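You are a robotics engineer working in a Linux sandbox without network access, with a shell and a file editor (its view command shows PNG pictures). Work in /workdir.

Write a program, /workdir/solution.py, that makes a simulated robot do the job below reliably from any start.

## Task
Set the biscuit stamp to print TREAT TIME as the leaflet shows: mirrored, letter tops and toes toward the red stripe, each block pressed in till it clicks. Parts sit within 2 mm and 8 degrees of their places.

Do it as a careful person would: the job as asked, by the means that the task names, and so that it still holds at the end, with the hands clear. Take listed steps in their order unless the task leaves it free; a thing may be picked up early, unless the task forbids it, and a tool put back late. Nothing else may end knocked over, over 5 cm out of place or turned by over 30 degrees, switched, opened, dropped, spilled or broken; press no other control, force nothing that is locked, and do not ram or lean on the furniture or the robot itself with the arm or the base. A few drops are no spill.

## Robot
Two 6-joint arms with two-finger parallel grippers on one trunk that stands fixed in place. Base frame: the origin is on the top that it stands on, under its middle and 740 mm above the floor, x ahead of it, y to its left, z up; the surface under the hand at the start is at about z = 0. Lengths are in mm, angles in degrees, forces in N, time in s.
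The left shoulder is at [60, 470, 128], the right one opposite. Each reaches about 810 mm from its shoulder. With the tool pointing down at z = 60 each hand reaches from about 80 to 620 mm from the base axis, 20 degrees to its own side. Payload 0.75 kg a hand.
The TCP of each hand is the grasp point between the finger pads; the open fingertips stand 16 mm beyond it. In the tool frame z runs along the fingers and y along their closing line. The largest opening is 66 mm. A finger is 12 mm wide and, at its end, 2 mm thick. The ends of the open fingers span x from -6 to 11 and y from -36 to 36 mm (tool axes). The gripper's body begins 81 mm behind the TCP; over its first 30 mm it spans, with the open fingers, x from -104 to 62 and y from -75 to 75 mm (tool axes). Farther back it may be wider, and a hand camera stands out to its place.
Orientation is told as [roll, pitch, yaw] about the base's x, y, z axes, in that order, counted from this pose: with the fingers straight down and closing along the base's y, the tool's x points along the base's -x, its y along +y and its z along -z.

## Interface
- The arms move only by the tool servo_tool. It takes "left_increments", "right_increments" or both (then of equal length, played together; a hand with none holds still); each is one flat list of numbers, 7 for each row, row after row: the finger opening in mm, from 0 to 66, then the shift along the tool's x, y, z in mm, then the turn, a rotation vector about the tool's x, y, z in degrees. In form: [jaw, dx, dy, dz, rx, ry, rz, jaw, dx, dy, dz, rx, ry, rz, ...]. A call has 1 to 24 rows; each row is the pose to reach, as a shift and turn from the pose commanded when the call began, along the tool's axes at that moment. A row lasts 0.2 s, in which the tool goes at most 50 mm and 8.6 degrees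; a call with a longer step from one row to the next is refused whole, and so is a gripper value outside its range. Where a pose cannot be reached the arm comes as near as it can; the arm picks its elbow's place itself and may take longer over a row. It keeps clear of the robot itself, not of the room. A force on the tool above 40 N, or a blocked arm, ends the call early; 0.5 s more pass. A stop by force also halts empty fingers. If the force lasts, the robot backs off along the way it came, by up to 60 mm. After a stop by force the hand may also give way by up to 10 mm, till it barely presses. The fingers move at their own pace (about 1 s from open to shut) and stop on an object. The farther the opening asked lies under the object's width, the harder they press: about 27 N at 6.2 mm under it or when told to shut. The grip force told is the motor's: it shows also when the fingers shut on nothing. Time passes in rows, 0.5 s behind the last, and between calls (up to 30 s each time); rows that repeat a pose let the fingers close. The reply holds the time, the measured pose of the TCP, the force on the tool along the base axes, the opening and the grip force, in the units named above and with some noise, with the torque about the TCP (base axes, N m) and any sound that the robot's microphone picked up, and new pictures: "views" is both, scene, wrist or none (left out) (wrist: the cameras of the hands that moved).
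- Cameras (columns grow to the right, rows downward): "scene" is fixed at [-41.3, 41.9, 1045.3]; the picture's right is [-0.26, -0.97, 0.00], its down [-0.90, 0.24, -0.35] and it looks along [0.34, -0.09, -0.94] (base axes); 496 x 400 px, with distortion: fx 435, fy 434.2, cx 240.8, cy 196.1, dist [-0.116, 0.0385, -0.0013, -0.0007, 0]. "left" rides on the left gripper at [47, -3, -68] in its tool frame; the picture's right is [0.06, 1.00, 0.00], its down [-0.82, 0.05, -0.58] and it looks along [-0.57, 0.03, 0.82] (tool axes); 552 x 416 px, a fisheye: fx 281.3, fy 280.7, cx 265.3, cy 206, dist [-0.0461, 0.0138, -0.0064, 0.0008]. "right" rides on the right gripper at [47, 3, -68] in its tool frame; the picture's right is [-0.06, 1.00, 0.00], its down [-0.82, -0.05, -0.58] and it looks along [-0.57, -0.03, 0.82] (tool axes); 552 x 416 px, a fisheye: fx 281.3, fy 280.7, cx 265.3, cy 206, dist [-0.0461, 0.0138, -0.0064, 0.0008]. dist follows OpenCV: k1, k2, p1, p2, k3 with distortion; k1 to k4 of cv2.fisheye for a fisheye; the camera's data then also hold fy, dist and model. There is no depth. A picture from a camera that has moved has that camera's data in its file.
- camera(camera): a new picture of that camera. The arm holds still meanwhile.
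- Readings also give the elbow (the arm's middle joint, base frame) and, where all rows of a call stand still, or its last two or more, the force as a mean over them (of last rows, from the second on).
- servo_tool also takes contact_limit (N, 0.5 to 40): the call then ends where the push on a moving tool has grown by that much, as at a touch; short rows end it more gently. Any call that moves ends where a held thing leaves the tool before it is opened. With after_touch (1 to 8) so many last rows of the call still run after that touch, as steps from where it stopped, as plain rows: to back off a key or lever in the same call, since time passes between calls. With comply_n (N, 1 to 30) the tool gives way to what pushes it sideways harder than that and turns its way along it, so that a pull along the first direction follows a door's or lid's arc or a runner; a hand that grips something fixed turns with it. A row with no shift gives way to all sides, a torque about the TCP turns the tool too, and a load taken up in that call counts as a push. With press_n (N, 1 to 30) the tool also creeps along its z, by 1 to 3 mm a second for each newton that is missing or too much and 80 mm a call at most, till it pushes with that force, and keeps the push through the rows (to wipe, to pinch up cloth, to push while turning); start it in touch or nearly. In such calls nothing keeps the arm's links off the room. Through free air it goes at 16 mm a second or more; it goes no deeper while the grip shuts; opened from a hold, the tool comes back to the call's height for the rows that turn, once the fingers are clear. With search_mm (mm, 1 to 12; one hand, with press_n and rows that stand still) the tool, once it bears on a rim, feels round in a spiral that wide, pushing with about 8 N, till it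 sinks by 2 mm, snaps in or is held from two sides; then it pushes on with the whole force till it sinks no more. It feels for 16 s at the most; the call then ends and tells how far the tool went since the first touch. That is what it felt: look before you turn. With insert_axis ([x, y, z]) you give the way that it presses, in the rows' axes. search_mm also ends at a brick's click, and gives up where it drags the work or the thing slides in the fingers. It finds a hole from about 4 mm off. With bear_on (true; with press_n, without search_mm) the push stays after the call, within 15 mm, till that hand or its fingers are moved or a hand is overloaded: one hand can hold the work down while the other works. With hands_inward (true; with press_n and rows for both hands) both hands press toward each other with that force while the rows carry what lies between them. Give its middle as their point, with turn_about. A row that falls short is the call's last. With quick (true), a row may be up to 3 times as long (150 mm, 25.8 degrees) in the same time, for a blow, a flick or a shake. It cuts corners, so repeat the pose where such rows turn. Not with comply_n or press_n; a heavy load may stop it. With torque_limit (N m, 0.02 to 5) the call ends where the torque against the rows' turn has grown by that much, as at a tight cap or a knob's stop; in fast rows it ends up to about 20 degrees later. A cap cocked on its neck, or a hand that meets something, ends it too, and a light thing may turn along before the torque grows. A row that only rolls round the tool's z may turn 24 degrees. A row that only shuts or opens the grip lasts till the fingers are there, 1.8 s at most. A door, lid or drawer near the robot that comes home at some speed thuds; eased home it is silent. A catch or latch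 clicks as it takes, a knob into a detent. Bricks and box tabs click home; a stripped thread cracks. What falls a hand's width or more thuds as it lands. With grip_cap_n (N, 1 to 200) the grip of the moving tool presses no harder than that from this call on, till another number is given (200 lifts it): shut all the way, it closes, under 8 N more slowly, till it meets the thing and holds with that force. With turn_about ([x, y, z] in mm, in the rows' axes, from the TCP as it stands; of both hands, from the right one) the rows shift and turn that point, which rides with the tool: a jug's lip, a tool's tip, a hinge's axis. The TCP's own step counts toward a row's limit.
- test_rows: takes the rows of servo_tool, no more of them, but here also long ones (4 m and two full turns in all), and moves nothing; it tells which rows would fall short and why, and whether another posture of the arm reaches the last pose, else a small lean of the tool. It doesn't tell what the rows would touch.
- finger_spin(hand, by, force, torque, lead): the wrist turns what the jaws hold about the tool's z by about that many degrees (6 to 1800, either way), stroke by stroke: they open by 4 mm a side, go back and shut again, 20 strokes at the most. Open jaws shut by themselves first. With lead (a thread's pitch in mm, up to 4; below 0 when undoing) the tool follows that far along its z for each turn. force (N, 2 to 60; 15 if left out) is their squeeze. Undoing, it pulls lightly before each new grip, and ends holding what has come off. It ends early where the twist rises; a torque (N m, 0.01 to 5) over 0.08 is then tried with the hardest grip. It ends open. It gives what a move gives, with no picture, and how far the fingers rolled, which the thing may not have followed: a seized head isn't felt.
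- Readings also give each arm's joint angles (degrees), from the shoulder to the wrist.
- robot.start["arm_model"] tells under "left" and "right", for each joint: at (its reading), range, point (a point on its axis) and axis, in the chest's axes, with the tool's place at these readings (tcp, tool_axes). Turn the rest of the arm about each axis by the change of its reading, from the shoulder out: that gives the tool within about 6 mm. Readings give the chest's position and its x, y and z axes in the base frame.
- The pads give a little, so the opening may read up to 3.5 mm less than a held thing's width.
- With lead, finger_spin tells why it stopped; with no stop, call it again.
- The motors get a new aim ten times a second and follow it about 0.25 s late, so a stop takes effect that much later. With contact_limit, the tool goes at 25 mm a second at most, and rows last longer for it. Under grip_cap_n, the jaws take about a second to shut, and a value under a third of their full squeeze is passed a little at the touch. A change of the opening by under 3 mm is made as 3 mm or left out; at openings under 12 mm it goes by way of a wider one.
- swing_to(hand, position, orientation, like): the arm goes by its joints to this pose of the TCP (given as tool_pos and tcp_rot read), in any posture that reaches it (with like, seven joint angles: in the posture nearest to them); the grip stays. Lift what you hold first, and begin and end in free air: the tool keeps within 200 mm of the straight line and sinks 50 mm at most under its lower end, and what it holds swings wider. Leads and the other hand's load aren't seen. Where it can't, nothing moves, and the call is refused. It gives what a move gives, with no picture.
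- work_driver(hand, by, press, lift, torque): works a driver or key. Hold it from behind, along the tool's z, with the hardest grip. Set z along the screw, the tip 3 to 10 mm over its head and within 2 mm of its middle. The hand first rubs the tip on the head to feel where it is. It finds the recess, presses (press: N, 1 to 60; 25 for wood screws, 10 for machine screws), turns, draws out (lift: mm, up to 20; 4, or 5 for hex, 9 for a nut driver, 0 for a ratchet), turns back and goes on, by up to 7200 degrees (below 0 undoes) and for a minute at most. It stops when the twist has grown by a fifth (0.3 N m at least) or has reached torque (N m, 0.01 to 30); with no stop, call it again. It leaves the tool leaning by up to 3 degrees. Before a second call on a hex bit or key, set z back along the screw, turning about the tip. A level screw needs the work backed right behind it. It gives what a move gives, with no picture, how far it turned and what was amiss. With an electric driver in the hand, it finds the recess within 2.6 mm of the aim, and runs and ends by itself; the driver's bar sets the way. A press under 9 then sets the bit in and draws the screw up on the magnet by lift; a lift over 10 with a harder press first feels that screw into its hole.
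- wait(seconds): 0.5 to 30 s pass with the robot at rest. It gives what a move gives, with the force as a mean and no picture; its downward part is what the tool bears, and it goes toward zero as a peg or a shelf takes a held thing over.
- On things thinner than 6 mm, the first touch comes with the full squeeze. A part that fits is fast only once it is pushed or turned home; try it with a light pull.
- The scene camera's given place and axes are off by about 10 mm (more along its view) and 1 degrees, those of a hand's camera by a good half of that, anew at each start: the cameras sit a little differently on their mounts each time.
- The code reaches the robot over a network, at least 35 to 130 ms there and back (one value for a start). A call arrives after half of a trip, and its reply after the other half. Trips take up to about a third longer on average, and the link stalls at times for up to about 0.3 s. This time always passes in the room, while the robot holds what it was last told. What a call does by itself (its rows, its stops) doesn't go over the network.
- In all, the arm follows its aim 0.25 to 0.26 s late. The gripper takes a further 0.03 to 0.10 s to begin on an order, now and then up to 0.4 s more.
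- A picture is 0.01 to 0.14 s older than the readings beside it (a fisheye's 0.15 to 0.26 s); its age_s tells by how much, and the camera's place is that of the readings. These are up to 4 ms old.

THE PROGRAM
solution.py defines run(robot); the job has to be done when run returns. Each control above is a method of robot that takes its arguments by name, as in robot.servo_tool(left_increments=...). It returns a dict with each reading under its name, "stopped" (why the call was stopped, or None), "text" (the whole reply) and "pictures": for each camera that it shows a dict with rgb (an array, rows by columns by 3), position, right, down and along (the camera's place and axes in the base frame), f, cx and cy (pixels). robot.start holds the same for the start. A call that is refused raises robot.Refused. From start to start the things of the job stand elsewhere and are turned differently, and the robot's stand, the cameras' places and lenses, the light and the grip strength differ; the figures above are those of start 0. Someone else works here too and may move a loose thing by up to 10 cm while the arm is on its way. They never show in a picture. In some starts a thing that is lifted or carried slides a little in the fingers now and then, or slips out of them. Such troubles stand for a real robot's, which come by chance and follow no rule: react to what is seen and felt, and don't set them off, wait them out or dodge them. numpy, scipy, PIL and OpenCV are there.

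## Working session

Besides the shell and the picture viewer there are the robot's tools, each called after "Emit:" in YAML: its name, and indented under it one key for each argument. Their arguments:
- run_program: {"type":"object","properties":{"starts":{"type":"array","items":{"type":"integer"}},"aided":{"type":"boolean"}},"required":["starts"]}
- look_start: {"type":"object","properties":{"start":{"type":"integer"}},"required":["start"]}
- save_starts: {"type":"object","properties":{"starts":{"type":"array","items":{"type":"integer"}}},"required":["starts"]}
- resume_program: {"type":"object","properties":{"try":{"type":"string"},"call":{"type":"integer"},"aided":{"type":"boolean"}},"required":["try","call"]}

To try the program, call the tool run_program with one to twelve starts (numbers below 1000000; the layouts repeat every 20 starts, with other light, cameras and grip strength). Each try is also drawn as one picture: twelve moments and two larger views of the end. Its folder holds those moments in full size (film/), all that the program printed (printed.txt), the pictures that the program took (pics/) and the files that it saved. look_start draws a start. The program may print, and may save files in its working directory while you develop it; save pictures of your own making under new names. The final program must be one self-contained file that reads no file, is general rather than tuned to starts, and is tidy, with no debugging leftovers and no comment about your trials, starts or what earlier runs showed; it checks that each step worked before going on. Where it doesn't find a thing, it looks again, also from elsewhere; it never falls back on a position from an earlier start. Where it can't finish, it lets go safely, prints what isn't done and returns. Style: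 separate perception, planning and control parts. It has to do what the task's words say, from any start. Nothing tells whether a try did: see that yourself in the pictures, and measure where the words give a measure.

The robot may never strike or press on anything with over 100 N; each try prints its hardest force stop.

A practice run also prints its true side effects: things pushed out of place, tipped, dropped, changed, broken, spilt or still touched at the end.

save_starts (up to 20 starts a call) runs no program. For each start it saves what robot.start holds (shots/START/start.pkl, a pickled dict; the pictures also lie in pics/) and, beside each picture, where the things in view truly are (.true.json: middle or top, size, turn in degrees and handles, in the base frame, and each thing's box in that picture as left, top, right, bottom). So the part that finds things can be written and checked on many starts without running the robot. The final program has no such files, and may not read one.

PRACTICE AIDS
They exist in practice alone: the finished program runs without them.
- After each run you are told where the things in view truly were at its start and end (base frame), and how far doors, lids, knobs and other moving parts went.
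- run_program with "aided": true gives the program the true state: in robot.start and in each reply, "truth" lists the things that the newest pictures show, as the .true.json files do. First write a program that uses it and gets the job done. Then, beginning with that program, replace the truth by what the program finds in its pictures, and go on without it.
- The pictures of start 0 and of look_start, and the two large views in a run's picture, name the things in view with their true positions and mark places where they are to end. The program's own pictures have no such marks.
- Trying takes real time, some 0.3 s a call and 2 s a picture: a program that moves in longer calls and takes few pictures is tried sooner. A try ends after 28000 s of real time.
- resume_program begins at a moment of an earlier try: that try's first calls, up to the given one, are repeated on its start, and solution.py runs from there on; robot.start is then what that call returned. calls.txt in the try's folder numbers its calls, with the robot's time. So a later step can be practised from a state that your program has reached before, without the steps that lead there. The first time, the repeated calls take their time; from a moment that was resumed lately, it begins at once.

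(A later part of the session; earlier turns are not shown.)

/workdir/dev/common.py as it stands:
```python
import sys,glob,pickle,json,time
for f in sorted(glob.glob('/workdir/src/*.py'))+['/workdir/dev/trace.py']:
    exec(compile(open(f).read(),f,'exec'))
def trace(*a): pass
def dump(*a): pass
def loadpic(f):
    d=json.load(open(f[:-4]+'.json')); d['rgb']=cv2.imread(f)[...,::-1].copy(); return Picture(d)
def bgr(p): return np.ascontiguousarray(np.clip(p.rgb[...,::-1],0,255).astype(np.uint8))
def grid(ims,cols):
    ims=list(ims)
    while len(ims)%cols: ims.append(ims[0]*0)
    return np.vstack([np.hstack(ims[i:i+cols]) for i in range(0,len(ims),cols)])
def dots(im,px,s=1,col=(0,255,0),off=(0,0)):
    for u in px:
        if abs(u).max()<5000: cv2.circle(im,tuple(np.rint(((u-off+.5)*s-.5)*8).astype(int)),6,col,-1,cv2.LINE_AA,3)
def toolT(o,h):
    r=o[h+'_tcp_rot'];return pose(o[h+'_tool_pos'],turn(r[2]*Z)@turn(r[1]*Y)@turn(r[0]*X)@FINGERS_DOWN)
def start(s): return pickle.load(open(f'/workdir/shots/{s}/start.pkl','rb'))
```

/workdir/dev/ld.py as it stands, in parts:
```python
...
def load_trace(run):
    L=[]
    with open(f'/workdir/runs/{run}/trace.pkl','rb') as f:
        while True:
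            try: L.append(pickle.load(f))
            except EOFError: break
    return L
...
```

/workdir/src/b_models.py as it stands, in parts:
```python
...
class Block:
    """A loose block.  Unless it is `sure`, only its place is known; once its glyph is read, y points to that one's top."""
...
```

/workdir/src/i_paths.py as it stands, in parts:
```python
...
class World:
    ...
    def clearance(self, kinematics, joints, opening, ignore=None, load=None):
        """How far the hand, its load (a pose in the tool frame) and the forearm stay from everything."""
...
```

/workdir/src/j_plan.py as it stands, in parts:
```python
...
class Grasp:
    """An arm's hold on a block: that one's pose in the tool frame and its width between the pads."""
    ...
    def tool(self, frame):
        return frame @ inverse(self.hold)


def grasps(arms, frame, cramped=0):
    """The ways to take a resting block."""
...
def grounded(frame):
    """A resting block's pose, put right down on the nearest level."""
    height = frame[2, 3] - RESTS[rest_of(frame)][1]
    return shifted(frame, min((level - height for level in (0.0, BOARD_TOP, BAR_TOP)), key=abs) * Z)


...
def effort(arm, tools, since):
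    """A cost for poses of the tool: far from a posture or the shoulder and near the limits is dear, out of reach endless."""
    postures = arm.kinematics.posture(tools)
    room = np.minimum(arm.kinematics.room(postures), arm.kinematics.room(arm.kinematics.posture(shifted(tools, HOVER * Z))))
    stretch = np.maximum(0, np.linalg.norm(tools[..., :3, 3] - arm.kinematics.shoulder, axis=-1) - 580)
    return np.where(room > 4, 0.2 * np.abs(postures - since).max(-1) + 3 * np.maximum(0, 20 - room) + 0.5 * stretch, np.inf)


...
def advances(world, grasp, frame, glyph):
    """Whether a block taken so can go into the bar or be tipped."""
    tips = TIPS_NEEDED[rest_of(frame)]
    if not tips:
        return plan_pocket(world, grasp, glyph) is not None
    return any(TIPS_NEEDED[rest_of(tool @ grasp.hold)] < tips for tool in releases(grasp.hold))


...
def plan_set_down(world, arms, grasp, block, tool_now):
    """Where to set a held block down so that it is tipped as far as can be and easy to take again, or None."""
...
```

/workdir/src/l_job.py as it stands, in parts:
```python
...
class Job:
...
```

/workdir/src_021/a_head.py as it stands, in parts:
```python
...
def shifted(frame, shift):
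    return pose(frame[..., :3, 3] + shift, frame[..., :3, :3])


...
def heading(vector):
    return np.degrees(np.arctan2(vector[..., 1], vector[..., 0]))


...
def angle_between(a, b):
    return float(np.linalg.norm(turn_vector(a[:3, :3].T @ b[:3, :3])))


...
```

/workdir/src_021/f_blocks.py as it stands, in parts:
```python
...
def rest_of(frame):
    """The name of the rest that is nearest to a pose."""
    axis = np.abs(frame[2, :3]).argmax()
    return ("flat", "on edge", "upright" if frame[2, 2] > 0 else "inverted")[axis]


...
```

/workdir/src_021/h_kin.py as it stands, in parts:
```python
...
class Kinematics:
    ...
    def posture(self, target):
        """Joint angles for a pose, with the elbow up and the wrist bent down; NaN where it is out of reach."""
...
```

View /workdir/runs/025_start3/film.png

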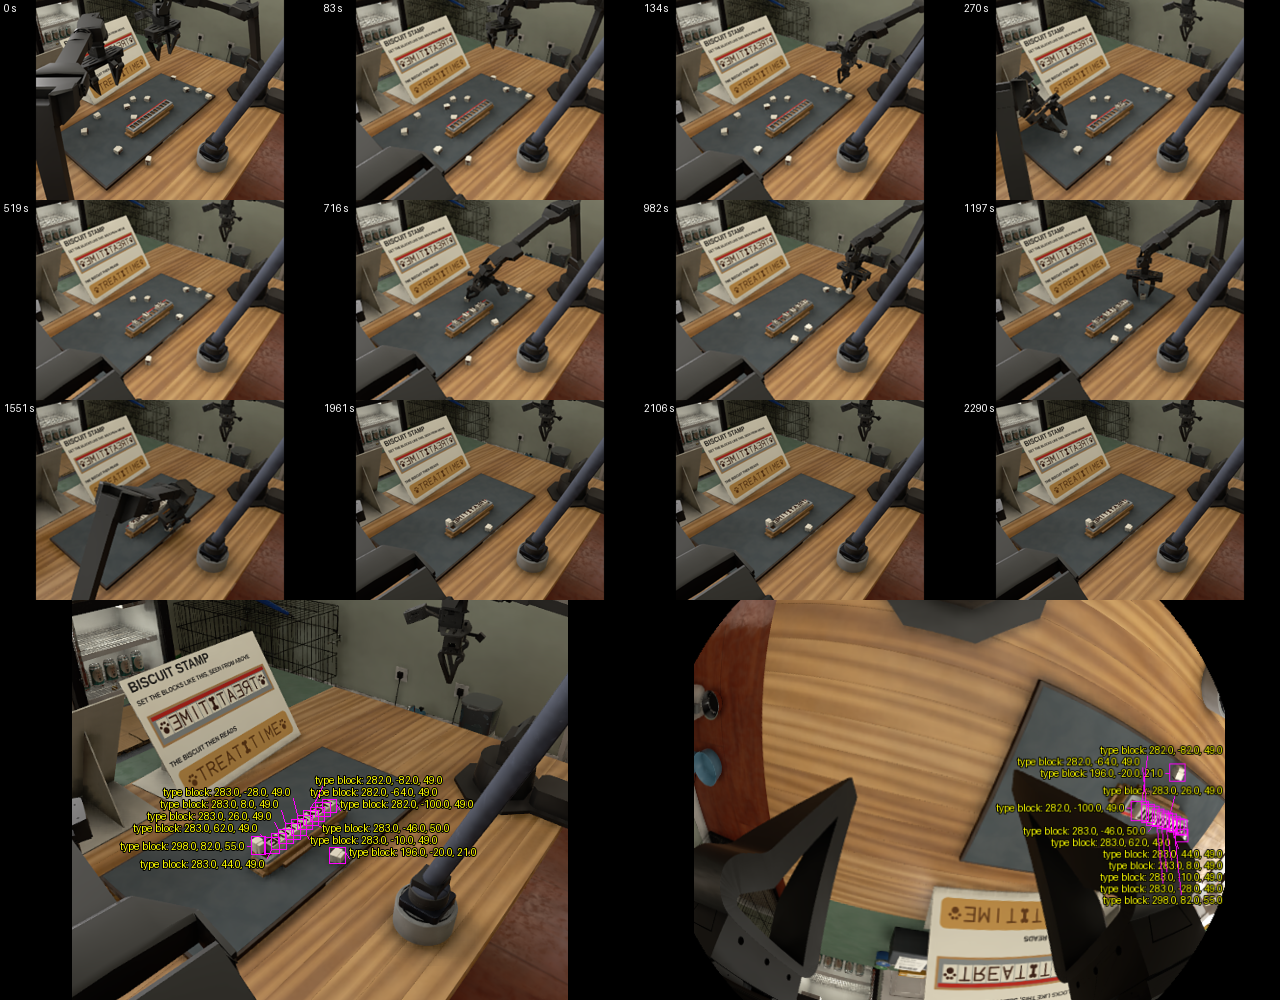

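```bash
cd /workdir && awk '$1>=1278 && $1<=1334' runs/025_start3/out.txt | cut -c1-160; ls dev | tr '\n' ' '; cat dev/t50.py 2>/dev/null | head -20
```

```text
1280 -- 7 set 3 sure 0 unsure  cpu 78
1280 PLAN left flat paw [201.99 -21.9   20.5 ] width 24.0 lean 32 yaw -1 att 3 cramped 0
1293   refit [203.14 -22.28  21.97] moved [ 1.14 -0.38  1.47] 0.41 rating 0.96 1.0
1293   identify [323.55 -55.75] on edge [321.38 -48.82  23.88] 0.72 whole False
1293 -- 7 set 3 sure 1 unsure  cpu 78
1302 -- 7 set 3 sure 0 unsure  cpu 78
1302 PLAN right flat None [201.83  58.45  20.5 ] width 24.0 lean 0 yaw 20 att 2 cramped 0
1306   refit [202.36  59.17  21.25] moved [0.52 0.72 0.75] 0.65 rating 0.98 0.97
1306   identify [194.15 128.87] flat [197.46 127.05  20.78] -0.55 whole False
1306   identify [199.15 148.87] flat [211.86 181.96   8.5 ] -1.0 whole False
1311   at [-0.67 -0.23 -1.35] 0.56 F [3.3 8.6 1.2] op 40.1 0.1
1312   at [-0.9  -0.89 -1.39] 0.8 F [-2.3 -7.9  0.4] op 23.0 31.2
1313 -- 7 set 2 sure 0 unsure held cpu 80
1314   held [ 2.48  0.3  11.94] moved [0.28 0.3  0.3 ] [-0.38 -0.02  0.29] rating 1.95 0.97
1314  SETDOWN flat [201.68  58.08  20.5 ] lean 0 yaw 0 onward True cost 1035.62
1316   held [ 2.57  0.31 11.81] moved [ 0.09  0.   -0.13] [-0.03  0.12 -0.04] rating 1.94 0.97
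1316   identify [187.49  76.7 ] upright [189.74  71.38  26.48] -0.31 whole False
1320   at [0.06 0.81 1.72] 0.49 F [0.1 2.8 2.6] op 23.0 31.1
1322 -- 7 set 3 sure 0 unsure  cpu 80
1322 PLAN right flat paw [203.14 -22.28  21.97] width 24.0 lean 0 yaw 0 att 4 cramped 0
1325   refit [202.87 -21.46  21.14] moved [-0.27  0.82 -0.83] 0.22 rating 0.93 0.93
1328   at [-0.16  0.85  0.56] 0.13 F [1.5 1.1 3.4] op 39.9 0.1
1329   at [-0.43  0.11  0.46] 0.13 F [-0.7 -2.6 -0.6] op 23.0 31.2
1330 -- 7 set 2 sure 0 unsure held cpu 80
1331   held [ 3.28  0.37 13.36] moved [ 0.23  0.37 -0.11] [-0.42  0.07  0.23] rating 1.96 0.99
1331  SETDOWN flat [201.78 -21.92  20.5 ] lean 0 yaw 0 onward True cost 1021.07
1333   held [ 3.21  0.36 13.55] moved [-0.07 -0.01  0.19] [-0.29  0.58  0.02] rating 1.97 0.99
D.npy Ts003.pkl b1.py b2.py b3.py b4.py bf.pkl cal.pkl calls.py cam.py common.py e1.py e10.py e11.py e12.py e2.py e3.py e4.py e5.py e6.py e7.py e8.py e90.py ed.py f1.py f2.py f3.py f4.py f5.py g1.py g2.py g3.py g4.py g5.py gl.pkl ins.py kin.py ld.py m.py plot.py self.pkl sum.py t1.py t10.py t11.py t12.py t13.py t14.py t15.py t16.py t17.py t18.py t19.py t2.py t20.py t21.py t22.py t23.py t24.py t25.py t26.py t27.py t3.py t30.py t31.py t32.py t33.py t34.py t35.py t4.py t40.py t41.py t42.py t43.py t44.py t45.py t46.py t47.py t48.py t49.py t5.py t50.py t51.py t52.py t53.py t6.py t7.py t8.py t9.py trace.py x_drop.py x_fine.py x_fric.py x_self.py xh.py xlib.py exec(open('/workdir/dev/ld.py').read())
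run='021_start64'; P=run_pics(run); S=[d for k,d in load_trace(run) if k=='state']; bar=S[0]['world']['board']
ims=[]
for p,z in((P[0],-22),(P[6],-22),(P[14],-22)):
    f=fit_bar(p,inverse(p.frame)@bar,free=True).frame
    flat,sh=p.flatten(f@pose(z*Z),np.arange(-150,150,.25),np.arange(45,-45,-.25)); im=np.ascontiguousarray(np.clip(flat[...,::-1],0,255).astype(np.uint8))
    for x in range(-140,141,20): cv2.line(im,(int((x+150)*4),0),(int((x+150)*4),10),(0,255,0)); cv2.putText(im,str(x),(int((x+150)*4)-10,22),0,.4,(0,255,0))
    for y in(-31,-22,22,31): cv2.line(im,(0,int((45-y)*4)),(60,int((45-y)*4)),(0,255,0))
    ims.append(im)
cv2.imwrite('v/a.png',np.vstack(ims))
```

```bash
cd /workdir && cat src/i_paths.py; sed -n 1,140p src/h_kin.py
```

```text
# =============================================================================
# Planning
# =============================================================================

# Sections through a finger (z, x from, x to, y from, y to; y counted from its pad) and boxes of the hand's body.
FINGER_SECTIONS = ((16, -1.6, 8.7, 0, 2), (6, -5.5, 11, 0, 6), (-7, -11, 14, 1, 12), (-21, -19, 19, 2, 20),
                   (-34, -27, 26, 3, 29), (-50, -25, 23, 4, 30), (-68, -25, 23, 4, 30))
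HAND_BOXES = (((-38, -75, -100), (28, 75, -76)), ((30, -12, -92), (62, 12, -76)), ((40, -10, -76), (54, 10, -66)),
              ((-104, -26, -135), (-55, 26, -81)), ((-42, -42, -228), (42, 42, -128)))
BODY_MARGIN, FOREARM_RADIUS = 6.0, 40.0


def lattice(low, high, spacing):
    """Points on the surface of a box."""
    axes = [np.linspace(a, b, int(np.ceil((b - a) / spacing)) + 1) for a, b in zip(low, high)]
    points = np.array(list(itertools.product(*axes)))
    return points[(np.isclose(points, low) | np.isclose(points, high)).any(1)]


FINGER_POINTS = np.vstack([lattice((x0, y0, z), (x1, y1, z), 15) for z, x0, x1, y0, y1 in FINGER_SECTIONS])
BODY_POINTS = np.vstack([lattice(low, high, 22 if high[2] > -90 else 45) for low, high in HAND_BOXES])


class World:
    """What is known of the room: the bar, the board, the loose blocks and the pockets that are filled."""

    def __init__(self, shoulders):
        self.bar = self.board = None
        self.blocks, self.filled = [], set()
        # The robot's own stand, as (x, y, radius, top).
        self.posts = np.array([(0, 0, 26, 1200), (0, 0, 54, 75)] + [
            (x + ahead, y, radius, top) for x, y, _ in shoulders
            for ahead, radius, top in ((0, 112, 80), (0, 62, 170), (-140, 80, 80))], np.float32)

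    @property
    def counted(self):
        """How many blocks are set or lie in a known way."""
        return len(self.filled) + sum(block.sure for block in self.blocks)

    def boxes(self, blocks):
        """Obstacles as (frame, low corner, high corner)."""
        boxes = [(pose(), (-2000, -2000, -200), (2000, 2000, 0))]
        if self.board is not None:
            boxes += [(self.board, *box) for box in (BOARD, *CRADLE, BEHIND_BOARD)]
            boxes += [(self.board @ LEAFLET_FACE, (-600, 0, 0), (600, 200, 310)), (self.bar, *BAR)]
            boxes += [(self.bar @ seat(index), *BLOCK) for index in self.filled]
        return boxes + [(block.frame, *BLOCK) if block.sure else (pose(block.position), (-20, -20, -12), (20, 20, 18))
                        for block in blocks]

    def distances(self, points, blocks):
        """From each point to the nearest obstacle, with these loose blocks; below 0 inside one."""
        frames, low, high = (np.array(part, np.float32) for part in zip(*self.boxes(blocks)))
        rotations = frames[:, :3, :3]
        middles = np.einsum("ki,kij->kj", frames[:, :3, 3], rotations) + (low + high) / 2
        flat = points.reshape(-1, 3).T.astype(np.float32)
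        local = rotations.transpose(2, 0, 1).reshape(-1, 3) @ flat
        beyond = np.abs(local.reshape(3, len(frames), -1) - middles.T[..., None]) - (high - low).T[..., None] / 2
        gaps = np.sqrt((np.maximum(beyond, 0) ** 2).sum(0)) + np.minimum(beyond.max(0), 0)
        x, y, radius, top = self.posts.T[..., None]
        posts = np.maximum(np.hypot(flat[0] - x, flat[1] - y) - radius, flat[2] - top)
        return np.minimum(gaps.min(0), posts.min(0)).reshape(points.shape[:-1])

    def clearance(self, kinematics, joints, opening, ignore=None, load=None):
        """How far the hand, its load (a pose in the tool frame) and the forearm stay from everything."""
        tools, pivots, _ = kinematics.chain(np.atleast_2d(joints))
        finger = FINGER_POINTS + opening / 2 * Y
        near = np.vstack([finger, finger * [1, -1, 1]] + ([] if load is None else [carry(load, lattice(*BLOCK, 13))]))
        shares = np.linspace(0, 1, 9)[:, None]
        forearm = pivots[:, 2:3] * shares + pivots[:, 4:5] * (1 - shares)
        points = np.concatenate([carry(tools, np.vstack([near, BODY_POINTS])), forearm], 1)
        margins = np.r_[[0] * len(near), [BODY_MARGIN] * len(BODY_POINTS), [FOREARM_RADIUS] * len(shares)]
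        return (self.distances(points, [block for block in self.blocks if block is not ignore]) - margins).min(1)

    def free_spots(self, ignore=None):
        """Places on the board where a block can be set down, and how far each is from other things."""
        spots = np.array(list(itertools.product(np.arange(-280, 281, 20), np.arange(-85, 186, 15), [BOARD[1][2]])))
        gaps = np.linalg.norm(np.maximum(np.abs(spots[:, :2]) - np.max(CRADLE, (0, 1))[:2] - [5, 0], 0), axis=1) + 20
        spots = carry(self.board, spots)
        for x, y, radius, _ in self.posts:
            gaps = np.minimum(gaps, np.hypot(spots[:, 0] - x, spots[:, 1] - y) - radius - 50)
        for block in self.blocks:
            if block is not ignore:
                gaps = np.minimum(gaps, np.linalg.norm((spots - block.position)[:, :2], axis=1))
        return spots[gaps > 48], gaps[gaps > 48]

    def inside_board(self, position):
        """How far a place lies within the board's edges."""
        local = carry(inverse(self.board), position)
        return min(*(local - BOARD[0])[:2], *(BOARD[1] - local)[:2])

    def in_work_area(self, position):
        return position[0] > 20 and self.inside_board(position) > -150

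    def levels(self, position):
        """Heights that a block at this place may rest on, the likeliest first."""
        inside = self.inside_board(position)
        return [BOARD_TOP] if inside > 25 else [0.0] if inside < -25 else [BOARD_TOP, 0.0][::1 if inside > 0 else -1]


def sweep(kinematics, postures, step, swing=7.0):
    """Joint angles from posture to posture, at most `step` mm and `swing` degrees of the tool apart."""
    path = [postures[0]]
    for goal in postures[1:]:
        tools = kinematics.forward(np.linspace(path[-1], goal, 9))
        pace = max(max(distance(a, b) / step, angle_between(a, b) / swing) for a, b in zip(tools, tools[1:]))
        if pace > 1e-3:
            path += list(np.linspace(path[-1], goal, int(np.ceil(8 * pace)) + 1)[1:])
    return np.array(path if len(path) > 1 else 2 * path)


# Ways to leave a place: up, back toward the shoulder and away from the robot's stand.
DETOURS = ((25, 0, 0), (25, 20, 0), (55, 0, 0), (55, 45, 0), (55, 0, 60), (100, 0, 0), (50, 120, 0), (110, 110, 0), (110, 220, 0))


def route(world, kinematics, start, goal, opening, load=None):
    """The lowest way between two postures that keeps well clear of everything, else a slower, narrow one, or None."""
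    def detours(joints):
        tool = kinematics.forward(joints)
        inward = unit((kinematics.shoulder - tool[:3, 3]) * [1, 1, 0])
        options = [(0, joints)]
        for up, back, ahead in DETOURS:
            posture = kinematics.posture(shifted(tool, up * Z + back * inward + ahead * X))
            posture[5] = joints[5] + wrap(posture[5] - joints[5])
            if kinematics.room(posture) > 0:
                options.append((up + 0.5 * (back + ahead), posture))
        return options

    ways = []
    for (_, first), (_, last) in sorted(itertools.product(detours(start), detours(goal)),
                                        key=lambda pair: pair[0][0] + pair[1][0]):
        path = sweep(kinematics, [start, first, last, goal], 20.0)
        gaps = world.clearance(kinematics, path, opening, load=load)
        rows = np.arange(len(path))
        needed = np.minimum(18.0, np.minimum(gaps[0] + 2.0 * rows, gaps[-1] + 2.0 * rows[::-1]) - 2.0)
        if (gaps >= needed).all():
            return sweep(kinematics, [start, first, last, goal], 38.0)[1:]
        if gaps.min() >= min(8.0, gaps[0] - 1, gaps[-1] - 1):
            ways.append(((needed - gaps).max(), path))
    return min(ways, key=lambda way: way[0])[1][1:] if ways else None


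LOOK_AT = np.array([10.0, 0.0, 72.0])     # a place in the tool frame that the hand camera sees well


def viewpoints(world, arms, position, farther=0.0):
    """(arm, posture) from which a hand camera sees a place from near, the best first."""
    options, others = [], [block for block in world.blocks if np.linalg.norm(block.position - position) > 25]
    for arm in arms:
        for lean, cost in ((-15, 0), (0, 15), (15, 40), (30, 70)):
            tools = np.array([tool_pose(position, yaw, lean) for yaw in range(-180, 180, 20)]) @ pose(-LOOK_AT - farther * Z)
            postures = arm.kinematics.posture(tools)
            room = arm.kinematics.room(postures)
            costs = cost + 0.25 * np.abs(postures - arm.true_joints).max(1) + 2 * np.maximum(0, 20 - room) \
                + 0.3 * np.linalg.norm(position - arm.kinematics.shoulder)
            options += [(costs[i], arm, postures[i], tools[i]) for i in np.flatnonzero(room > 3)]
    for _, arm, posture, tool in sorted(options, key=lambda option: option[0]):
        sight = np.linspace(position, carry(tool, arm.calibration.seen_mount[:3, 3]), 12)[3:]
        if world.clearance(arm.kinematics, posture, OPEN)[0] > 12 and world.distances(sight, others).min() > 3:
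            yield arm, posture


# =============================================================================
# The arm's model and its calibration
# =============================================================================

JOINTS = [0, 1, 3, 4, 5, 6]     # the third of the seven readings is a joint that this arm doesn't have


class Kinematics:
    """A waist, a shoulder, an elbow and a wrist of three joints whose axes meet.  Takes stacks of postures too."""

    def __init__(self, start, hand):
        model = start["arm_model"][hand]
        chest = pose(start["chest position"], nearest_rotation(np.array(start["chest axes"], float).T))
        self.limits = np.array(model["range"], float)[JOINTS]
        self._refer(np.array(model["at"], float)[JOINTS], carry(chest, np.array(model["point"])[JOINTS]),
                    unit(np.array(model["axis"], float)[JOINTS] @ chest[:3, :3].T),
                    chest @ pose(model["tcp"], nearest_rotation(np.array(model["tool_axes"], float).T)))
        straight = self.at * [0, 1, 1, 0, 0, 0]
        tool, points, axes = self.chain(straight)
        self._refer(straight, points, axes, tool)
        self.shoulder = self.points[1]

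    def _refer(self, at, points, axes, tool):
        self.at, self.points, self.axes, self.tool = at, points, axes, tool
        self._cross = np.array([np.cross(np.eye(3), axis) for axis in axes])

    def _turns(self, joints):
        angles = np.radians(joints - self.at)[..., None, None]
        return np.eye(3) + np.sin(angles) * self._cross + (1 - np.cos(angles)) * (self._cross @ self._cross)

    def chain(self, joints):
        """The tool's pose, and a point on each joint's axis with that axis."""
        turns, rotation, shift, points, axes = self._turns(joints), np.eye(3), np.zeros(joints.shape[:-1] + (3,)), [], []
        for j in range(6):
            points.append(rotation @ self.points[j] + shift)
            rotation = rotation @ turns[..., j, :, :]
            axes.append(rotation @ self.axes[j])
            shift = points[j] - rotation @ self.points[j]
        return pose(shift, rotation) @ self.tool, np.stack(points, -2), np.stack(axes, -2)

    def forward(self, joints):
        return self.chain(np.asarray(joints, float))[0]

    def linearise(self, joints, target):
        """The Jacobian at these joint angles and what is left to go to the target, in base axes."""
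        tool, points, axes = self.chain(joints)
        gap = np.r_[target[:3, 3] - tool[:3, 3], turn_vector(target[:3, :3] @ tool[:3, :3].T)]
        return np.vstack([np.radians(np.cross(axes, tool[:3, 3] - points)).T, axes.T]), gap

    def posture(self, target):
        """Joint angles for a pose, with the elbow up and the wrist bent down; NaN where it is out of reach."""
        def rise(vector):
            return np.arctan2(vector[..., 2], np.hypot(vector[..., 0], vector[..., 1]))

        upper, lower, span = self.points[2] - self.shoulder, self.points[4] - self.points[2], self.points[4] - self.shoulder
        a, b = np.linalg.norm(upper), np.linalg.norm(lower)
        wrist = target[..., :3, :] @ np.r_[carry(inverse(self.tool), self.points[4]), 1] - self.shoulder
        c = np.linalg.norm(wrist, axis=-1)
        c = np.where((c > abs(a - b) + 1) & (c < a + b), c, np.nan)
        at_shoulder, at_elbow = np.arccos((a * a + c * c - b * b) / (2 * a * c)), np.arccos((a * a + b * b - c * c) / (2 * a * b))
        lift = np.arctan2(upper[2], upper @ unit(span * [1, 1, 0]))
        down = np.sign(self.axes[1:3] @ np.cross(Z, span))
        joints = np.zeros(c.shape + (6,)) + self.at
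        joints[..., 0] = wrap((heading(wrist) - heading(span)) * self.axes[0, 2])
        joints[..., 1] += down[0] * np.degrees(lift - rise(wrist) - at_shoulder)
        joints[..., 2] += down[1] * np.degrees(np.arccos(-upper @ lower / (a * b)) - at_elbow)
        turns = self._turns(joints)
        forearm = turns[..., 0, :, :] @ turns[..., 1, :, :] @ turns[..., 2, :, :]
        basis = nearest_rotation(np.c_[self.axes[3], self.axes[4], np.cross(self.axes[3], self.axes[4])])
        m = basis.T @ np.swapaxes(forearm, -1, -2) @ target[..., :3, :3] @ self.tool[:3, :3].T @ basis
        joints[..., 3] = np.degrees(np.arctan2(m[..., 1, 0], -m[..., 2, 0]))
        joints[..., 4] = np.degrees(np.arccos(np.clip(m[..., 0, 0], -1, 1)))
        joints[..., 5] = np.degrees(np.arctan2(m[..., 0, 1], m[..., 0, 2])) * np.sign(self.axes[5] @ self.axes[3])
        return joints

    def room(self, joints):
        """Degrees left to the nearest joint limit, to the stretched elbow or to the straight wrist."""
        low = np.maximum(self.limits[:, 0], [-180, -180, 26, -115, 20, -180])
        high = np.minimum(self.limits[:, 1], [180, 180, 166, 115, 180, 180])
        return np.nan_to_num(np.minimum(joints - low, high - joints).min(-1), nan=-90.0)


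class Calibration:
    """Offsets of the joints' readings and of the camera's mount, fitted to views of the bar."""

    SPREAD = np.r_[[2.5] * 6, [0.7] * 3]
    SLACK = np.diag(np.r_[[0.5] * 3, [0.12] * 3] ** 2)

    def __init__(self, kinematics, mount):
        self.kinematics, self.seen_mount = kinematics, mount
        self.values, self.views = np.zeros(9), []

    @property
    def offsets(self):
        return self.values[:6]

    def mount(self, values=None):
        """The mount's error is a turn about the finger ends, whose place in the picture is known."""
        values = self.values if values is None else values
        return pose(FINGER_END, turn(values[6:])) @ pose(-FINGER_END) @ self.seen_mount

    def camera(self, joints, values=None):
        values = self.values if values is None else values
        return self.kinematics.forward(joints + values[:6]) @ self.mount(values)

    def add(self, joints, fit):
        covariance = 6 * np.linalg.inv(fit.information + 1e-3 * np.eye(6)) + self.SLACK
        self.views.append((joints, fit.frame, np.linalg.cholesky(np.linalg.inv(covariance)).T))

    def residuals(self, values, bar):
        misses = [weight @ untwist(inverse(self.camera(joints, values) @ seen) @ bar)
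                  for joints, seen, weight in self.views]
        return np.concatenate(misses + [values / self.SPREAD])

    def misfit(self, mount, bar):
        """How badly the views agree with each other if the camera sits so."""
        trial = Calibration(self.kinematics, mount)
        trial.views = self.views
        bar = calibrate([trial], bar)
        return np.abs(trial.residuals(trial.values, bar)).mean()


def level_pose(x, y, yaw, height=BAR_TOP):
    return pose([x, y, height], turn(yaw * Z))


def calibrate(calibrations, bar):
    """Fit both arms' calibrations and the bar's pose together; returns that pose."""
    def residuals(values):
        frame = level_pose(*values[:3])
        return np.concatenate([calibration.residuals(part, frame)
                               for calibration, part in zip(calibrations, values[3:].reshape(-1, 9))])

    first = np.concatenate([[bar[0, 3], bar[1, 3], heading(bar[:3, 0])]] + [c.values for c in calibrations])
    values = least_squares(residuals, first, loss="soft_l1", f_scale=2.0, max_nfev=12).x
    for calibration, part in zip(calibrations, values[3:].reshape(-1, 9)):
        calibration.values = part
    return level_pose(*values[:3])
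```

```bash
cd /workdir && cat > dev/t54.py <<'EOF'
exec(open('/workdir/dev/ld.py').read())
def state(run,t):
    L=load_trace(run); d=min((o for k,o in L if k=='state'),key=lambda o:abs(o['t']-t))
    class R: start=[o for k,o in L if k=='start'][0]
    j=Job(R)
    def blk(b):
        o=Block(b['frame']); o.__dict__.update(b); return o
    for m,s in zip(j.arms,d['arms']):
        m.calibration.values,m.calibration.seen_mount=s.pop('cal'); m.__dict__.update(s)
    j.world.__dict__.update(d['world']); j.world.blocks=[blk(b) for b in d['blocks']]; j.held=d['held'] and blk(d['held'])
    j.grasp=d['grasp'] and Grasp(j.arms[d['grasp'][0]],*d['grasp'][1:]); j.unparked=[j.arms[i] for i in d['unparked']]; j.__dict__.update(d['rest'])
    return j
if __name__=='__main__':
  for t in(1533,1553,1573,1600):
    j=state('025_start3',t); w=j.world; b=[b for b in w.blocks if b.glyph=='paw'][0]; fr=grounded(b.frame); print(t,b.position,heading(b.frame[:3,2]),len(b.tried),len(w.blocks))
    for g in grasps(j.arms,fr):
        T=g.tool(fr); e=effort(g.arm,T,g.arm.true_joints); k=g.arm.kinematics
        if e<np.inf and advances(w,g,fr,b.glyph):
            p=plan_set_down(w,j.arms,g,b,T)
            print('  ',g.arm.hand,'lean',round(np.degrees(np.arcsin(T[2,0]))),'yaw',round(heading(T[:3,1])-90),'eff',round(float(e)),'clear',[w.clearance(k,k.posture(shifted(T,u*Z)),g.opening,b).round(1) for u in(3,28)],'tried',sum(angle_between(g.hold,h)<6 for h in b.tried),p and (rest_of(p.frame),p.onward))
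EOF
python dev/t54.py
```

```text
1533 [201.82 -22.22  20.5 ] -0.24305748780072267 5 1
   left lean -40 yaw -180 eff 63 clear [array([-13.4]), array([9.5])] tried 0 ('upright', np.True_)
   right lean -40 yaw -180 eff 22 clear [array([-13.3]), array([9.5])] tried 0 ('upright', np.True_)
   left lean -48 yaw -180 eff 78 clear [array([-14.4]), array([-3.2])] tried 0 ('upright', np.True_)
   right lean -48 yaw -180 eff 23 clear [array([-14.5]), array([-3.2])] tried 0 ('upright', np.True_)
   left lean 32 yaw 0 eff 19 clear [array([5.5]), array([24.7])] tried 2 ('upright', np.True_)
   right lean 32 yaw 0 eff 15 clear [array([5.5]), array([24.7])] tried 2 ('upright', np.True_)
1553 [202.08 -22.43  20.5 ] -0.3977531331436215 6 1
   left lean -40 yaw -180 eff 51 clear [array([-13.1]), array([9.5])] tried 0 ('upright', np.True_)
   right lean -40 yaw -180 eff 22 clear [array([-13.]), array([9.5])] tried 0 ('upright', np.True_)
   left lean -48 yaw -180 eff 65 clear [array([-14.1]), array([-3.2])] tried 0 ('upright', np.True_)
   right lean -48 yaw -180 eff 23 clear [array([-14.1]), array([-3.2])] tried 0 ('upright', np.True_)
   left lean 32 yaw 0 eff 10 clear [array([5.6]), array([24.3])] tried 2 ('upright', np.True_)
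   right lean 32 yaw 0 eff 15 clear [array([5.6]), array([24.4])] tried 2 ('upright', np.True_)
1573 [201.2  -21.57  20.5 ] -0.8119842999520993 7 1
   left lean -40 yaw -181 eff 46 clear [array([-13.9]), array([9.5])] tried 0 ('upright', np.True_)
   right lean -40 yaw -181 eff 22 clear [array([-13.8]), array([9.5])] tried 0 ('upright', np.True_)
   left lean -48 yaw -181 eff 60 clear [array([-14.4]), array([-3.2])] tried 0 ('upright', np.True_)
   right lean -48 yaw -181 eff 23 clear [array([-14.3]), array([-3.2])] tried 0 ('upright', np.True_)
   left lean 32 yaw -1 eff 2 clear [array([5.4]), array([24.8])] tried 2 ('upright', np.True_)
   right lean 32 yaw -1 eff 15 clear [array([5.4]), array([24.9])] tried 2 ('upright', np.True_)
1600 [201.6   -0.77  20.5 ] -0.7307963285653718 8 1
   left lean -40 yaw -181 eff 22 clear [array([-13.8]), array([9.5])] tried 0 ('upright', np.True_)
   right lean -40 yaw -181 eff 11 clear [array([-13.7]), array([9.5])] tried 0 ('upright', np.True_)
   left lean -48 yaw -181 eff 30 clear [array([-13.7]), array([-3.2])] tried 0 ('upright', np.True_)
   right lean -48 yaw -181 eff 17 clear [array([-13.8]), array([-3.2])] tried 0 ('upright', np.True_)
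   left lean 32 yaw -1 eff 16 clear [array([5.4]), array([24.6])] tried 2 ('upright', np.True_)
   right lean 32 yaw -1 eff 29 clear [array([5.4]), array([24.6])] tried 2 ('upright', np.True_)
```

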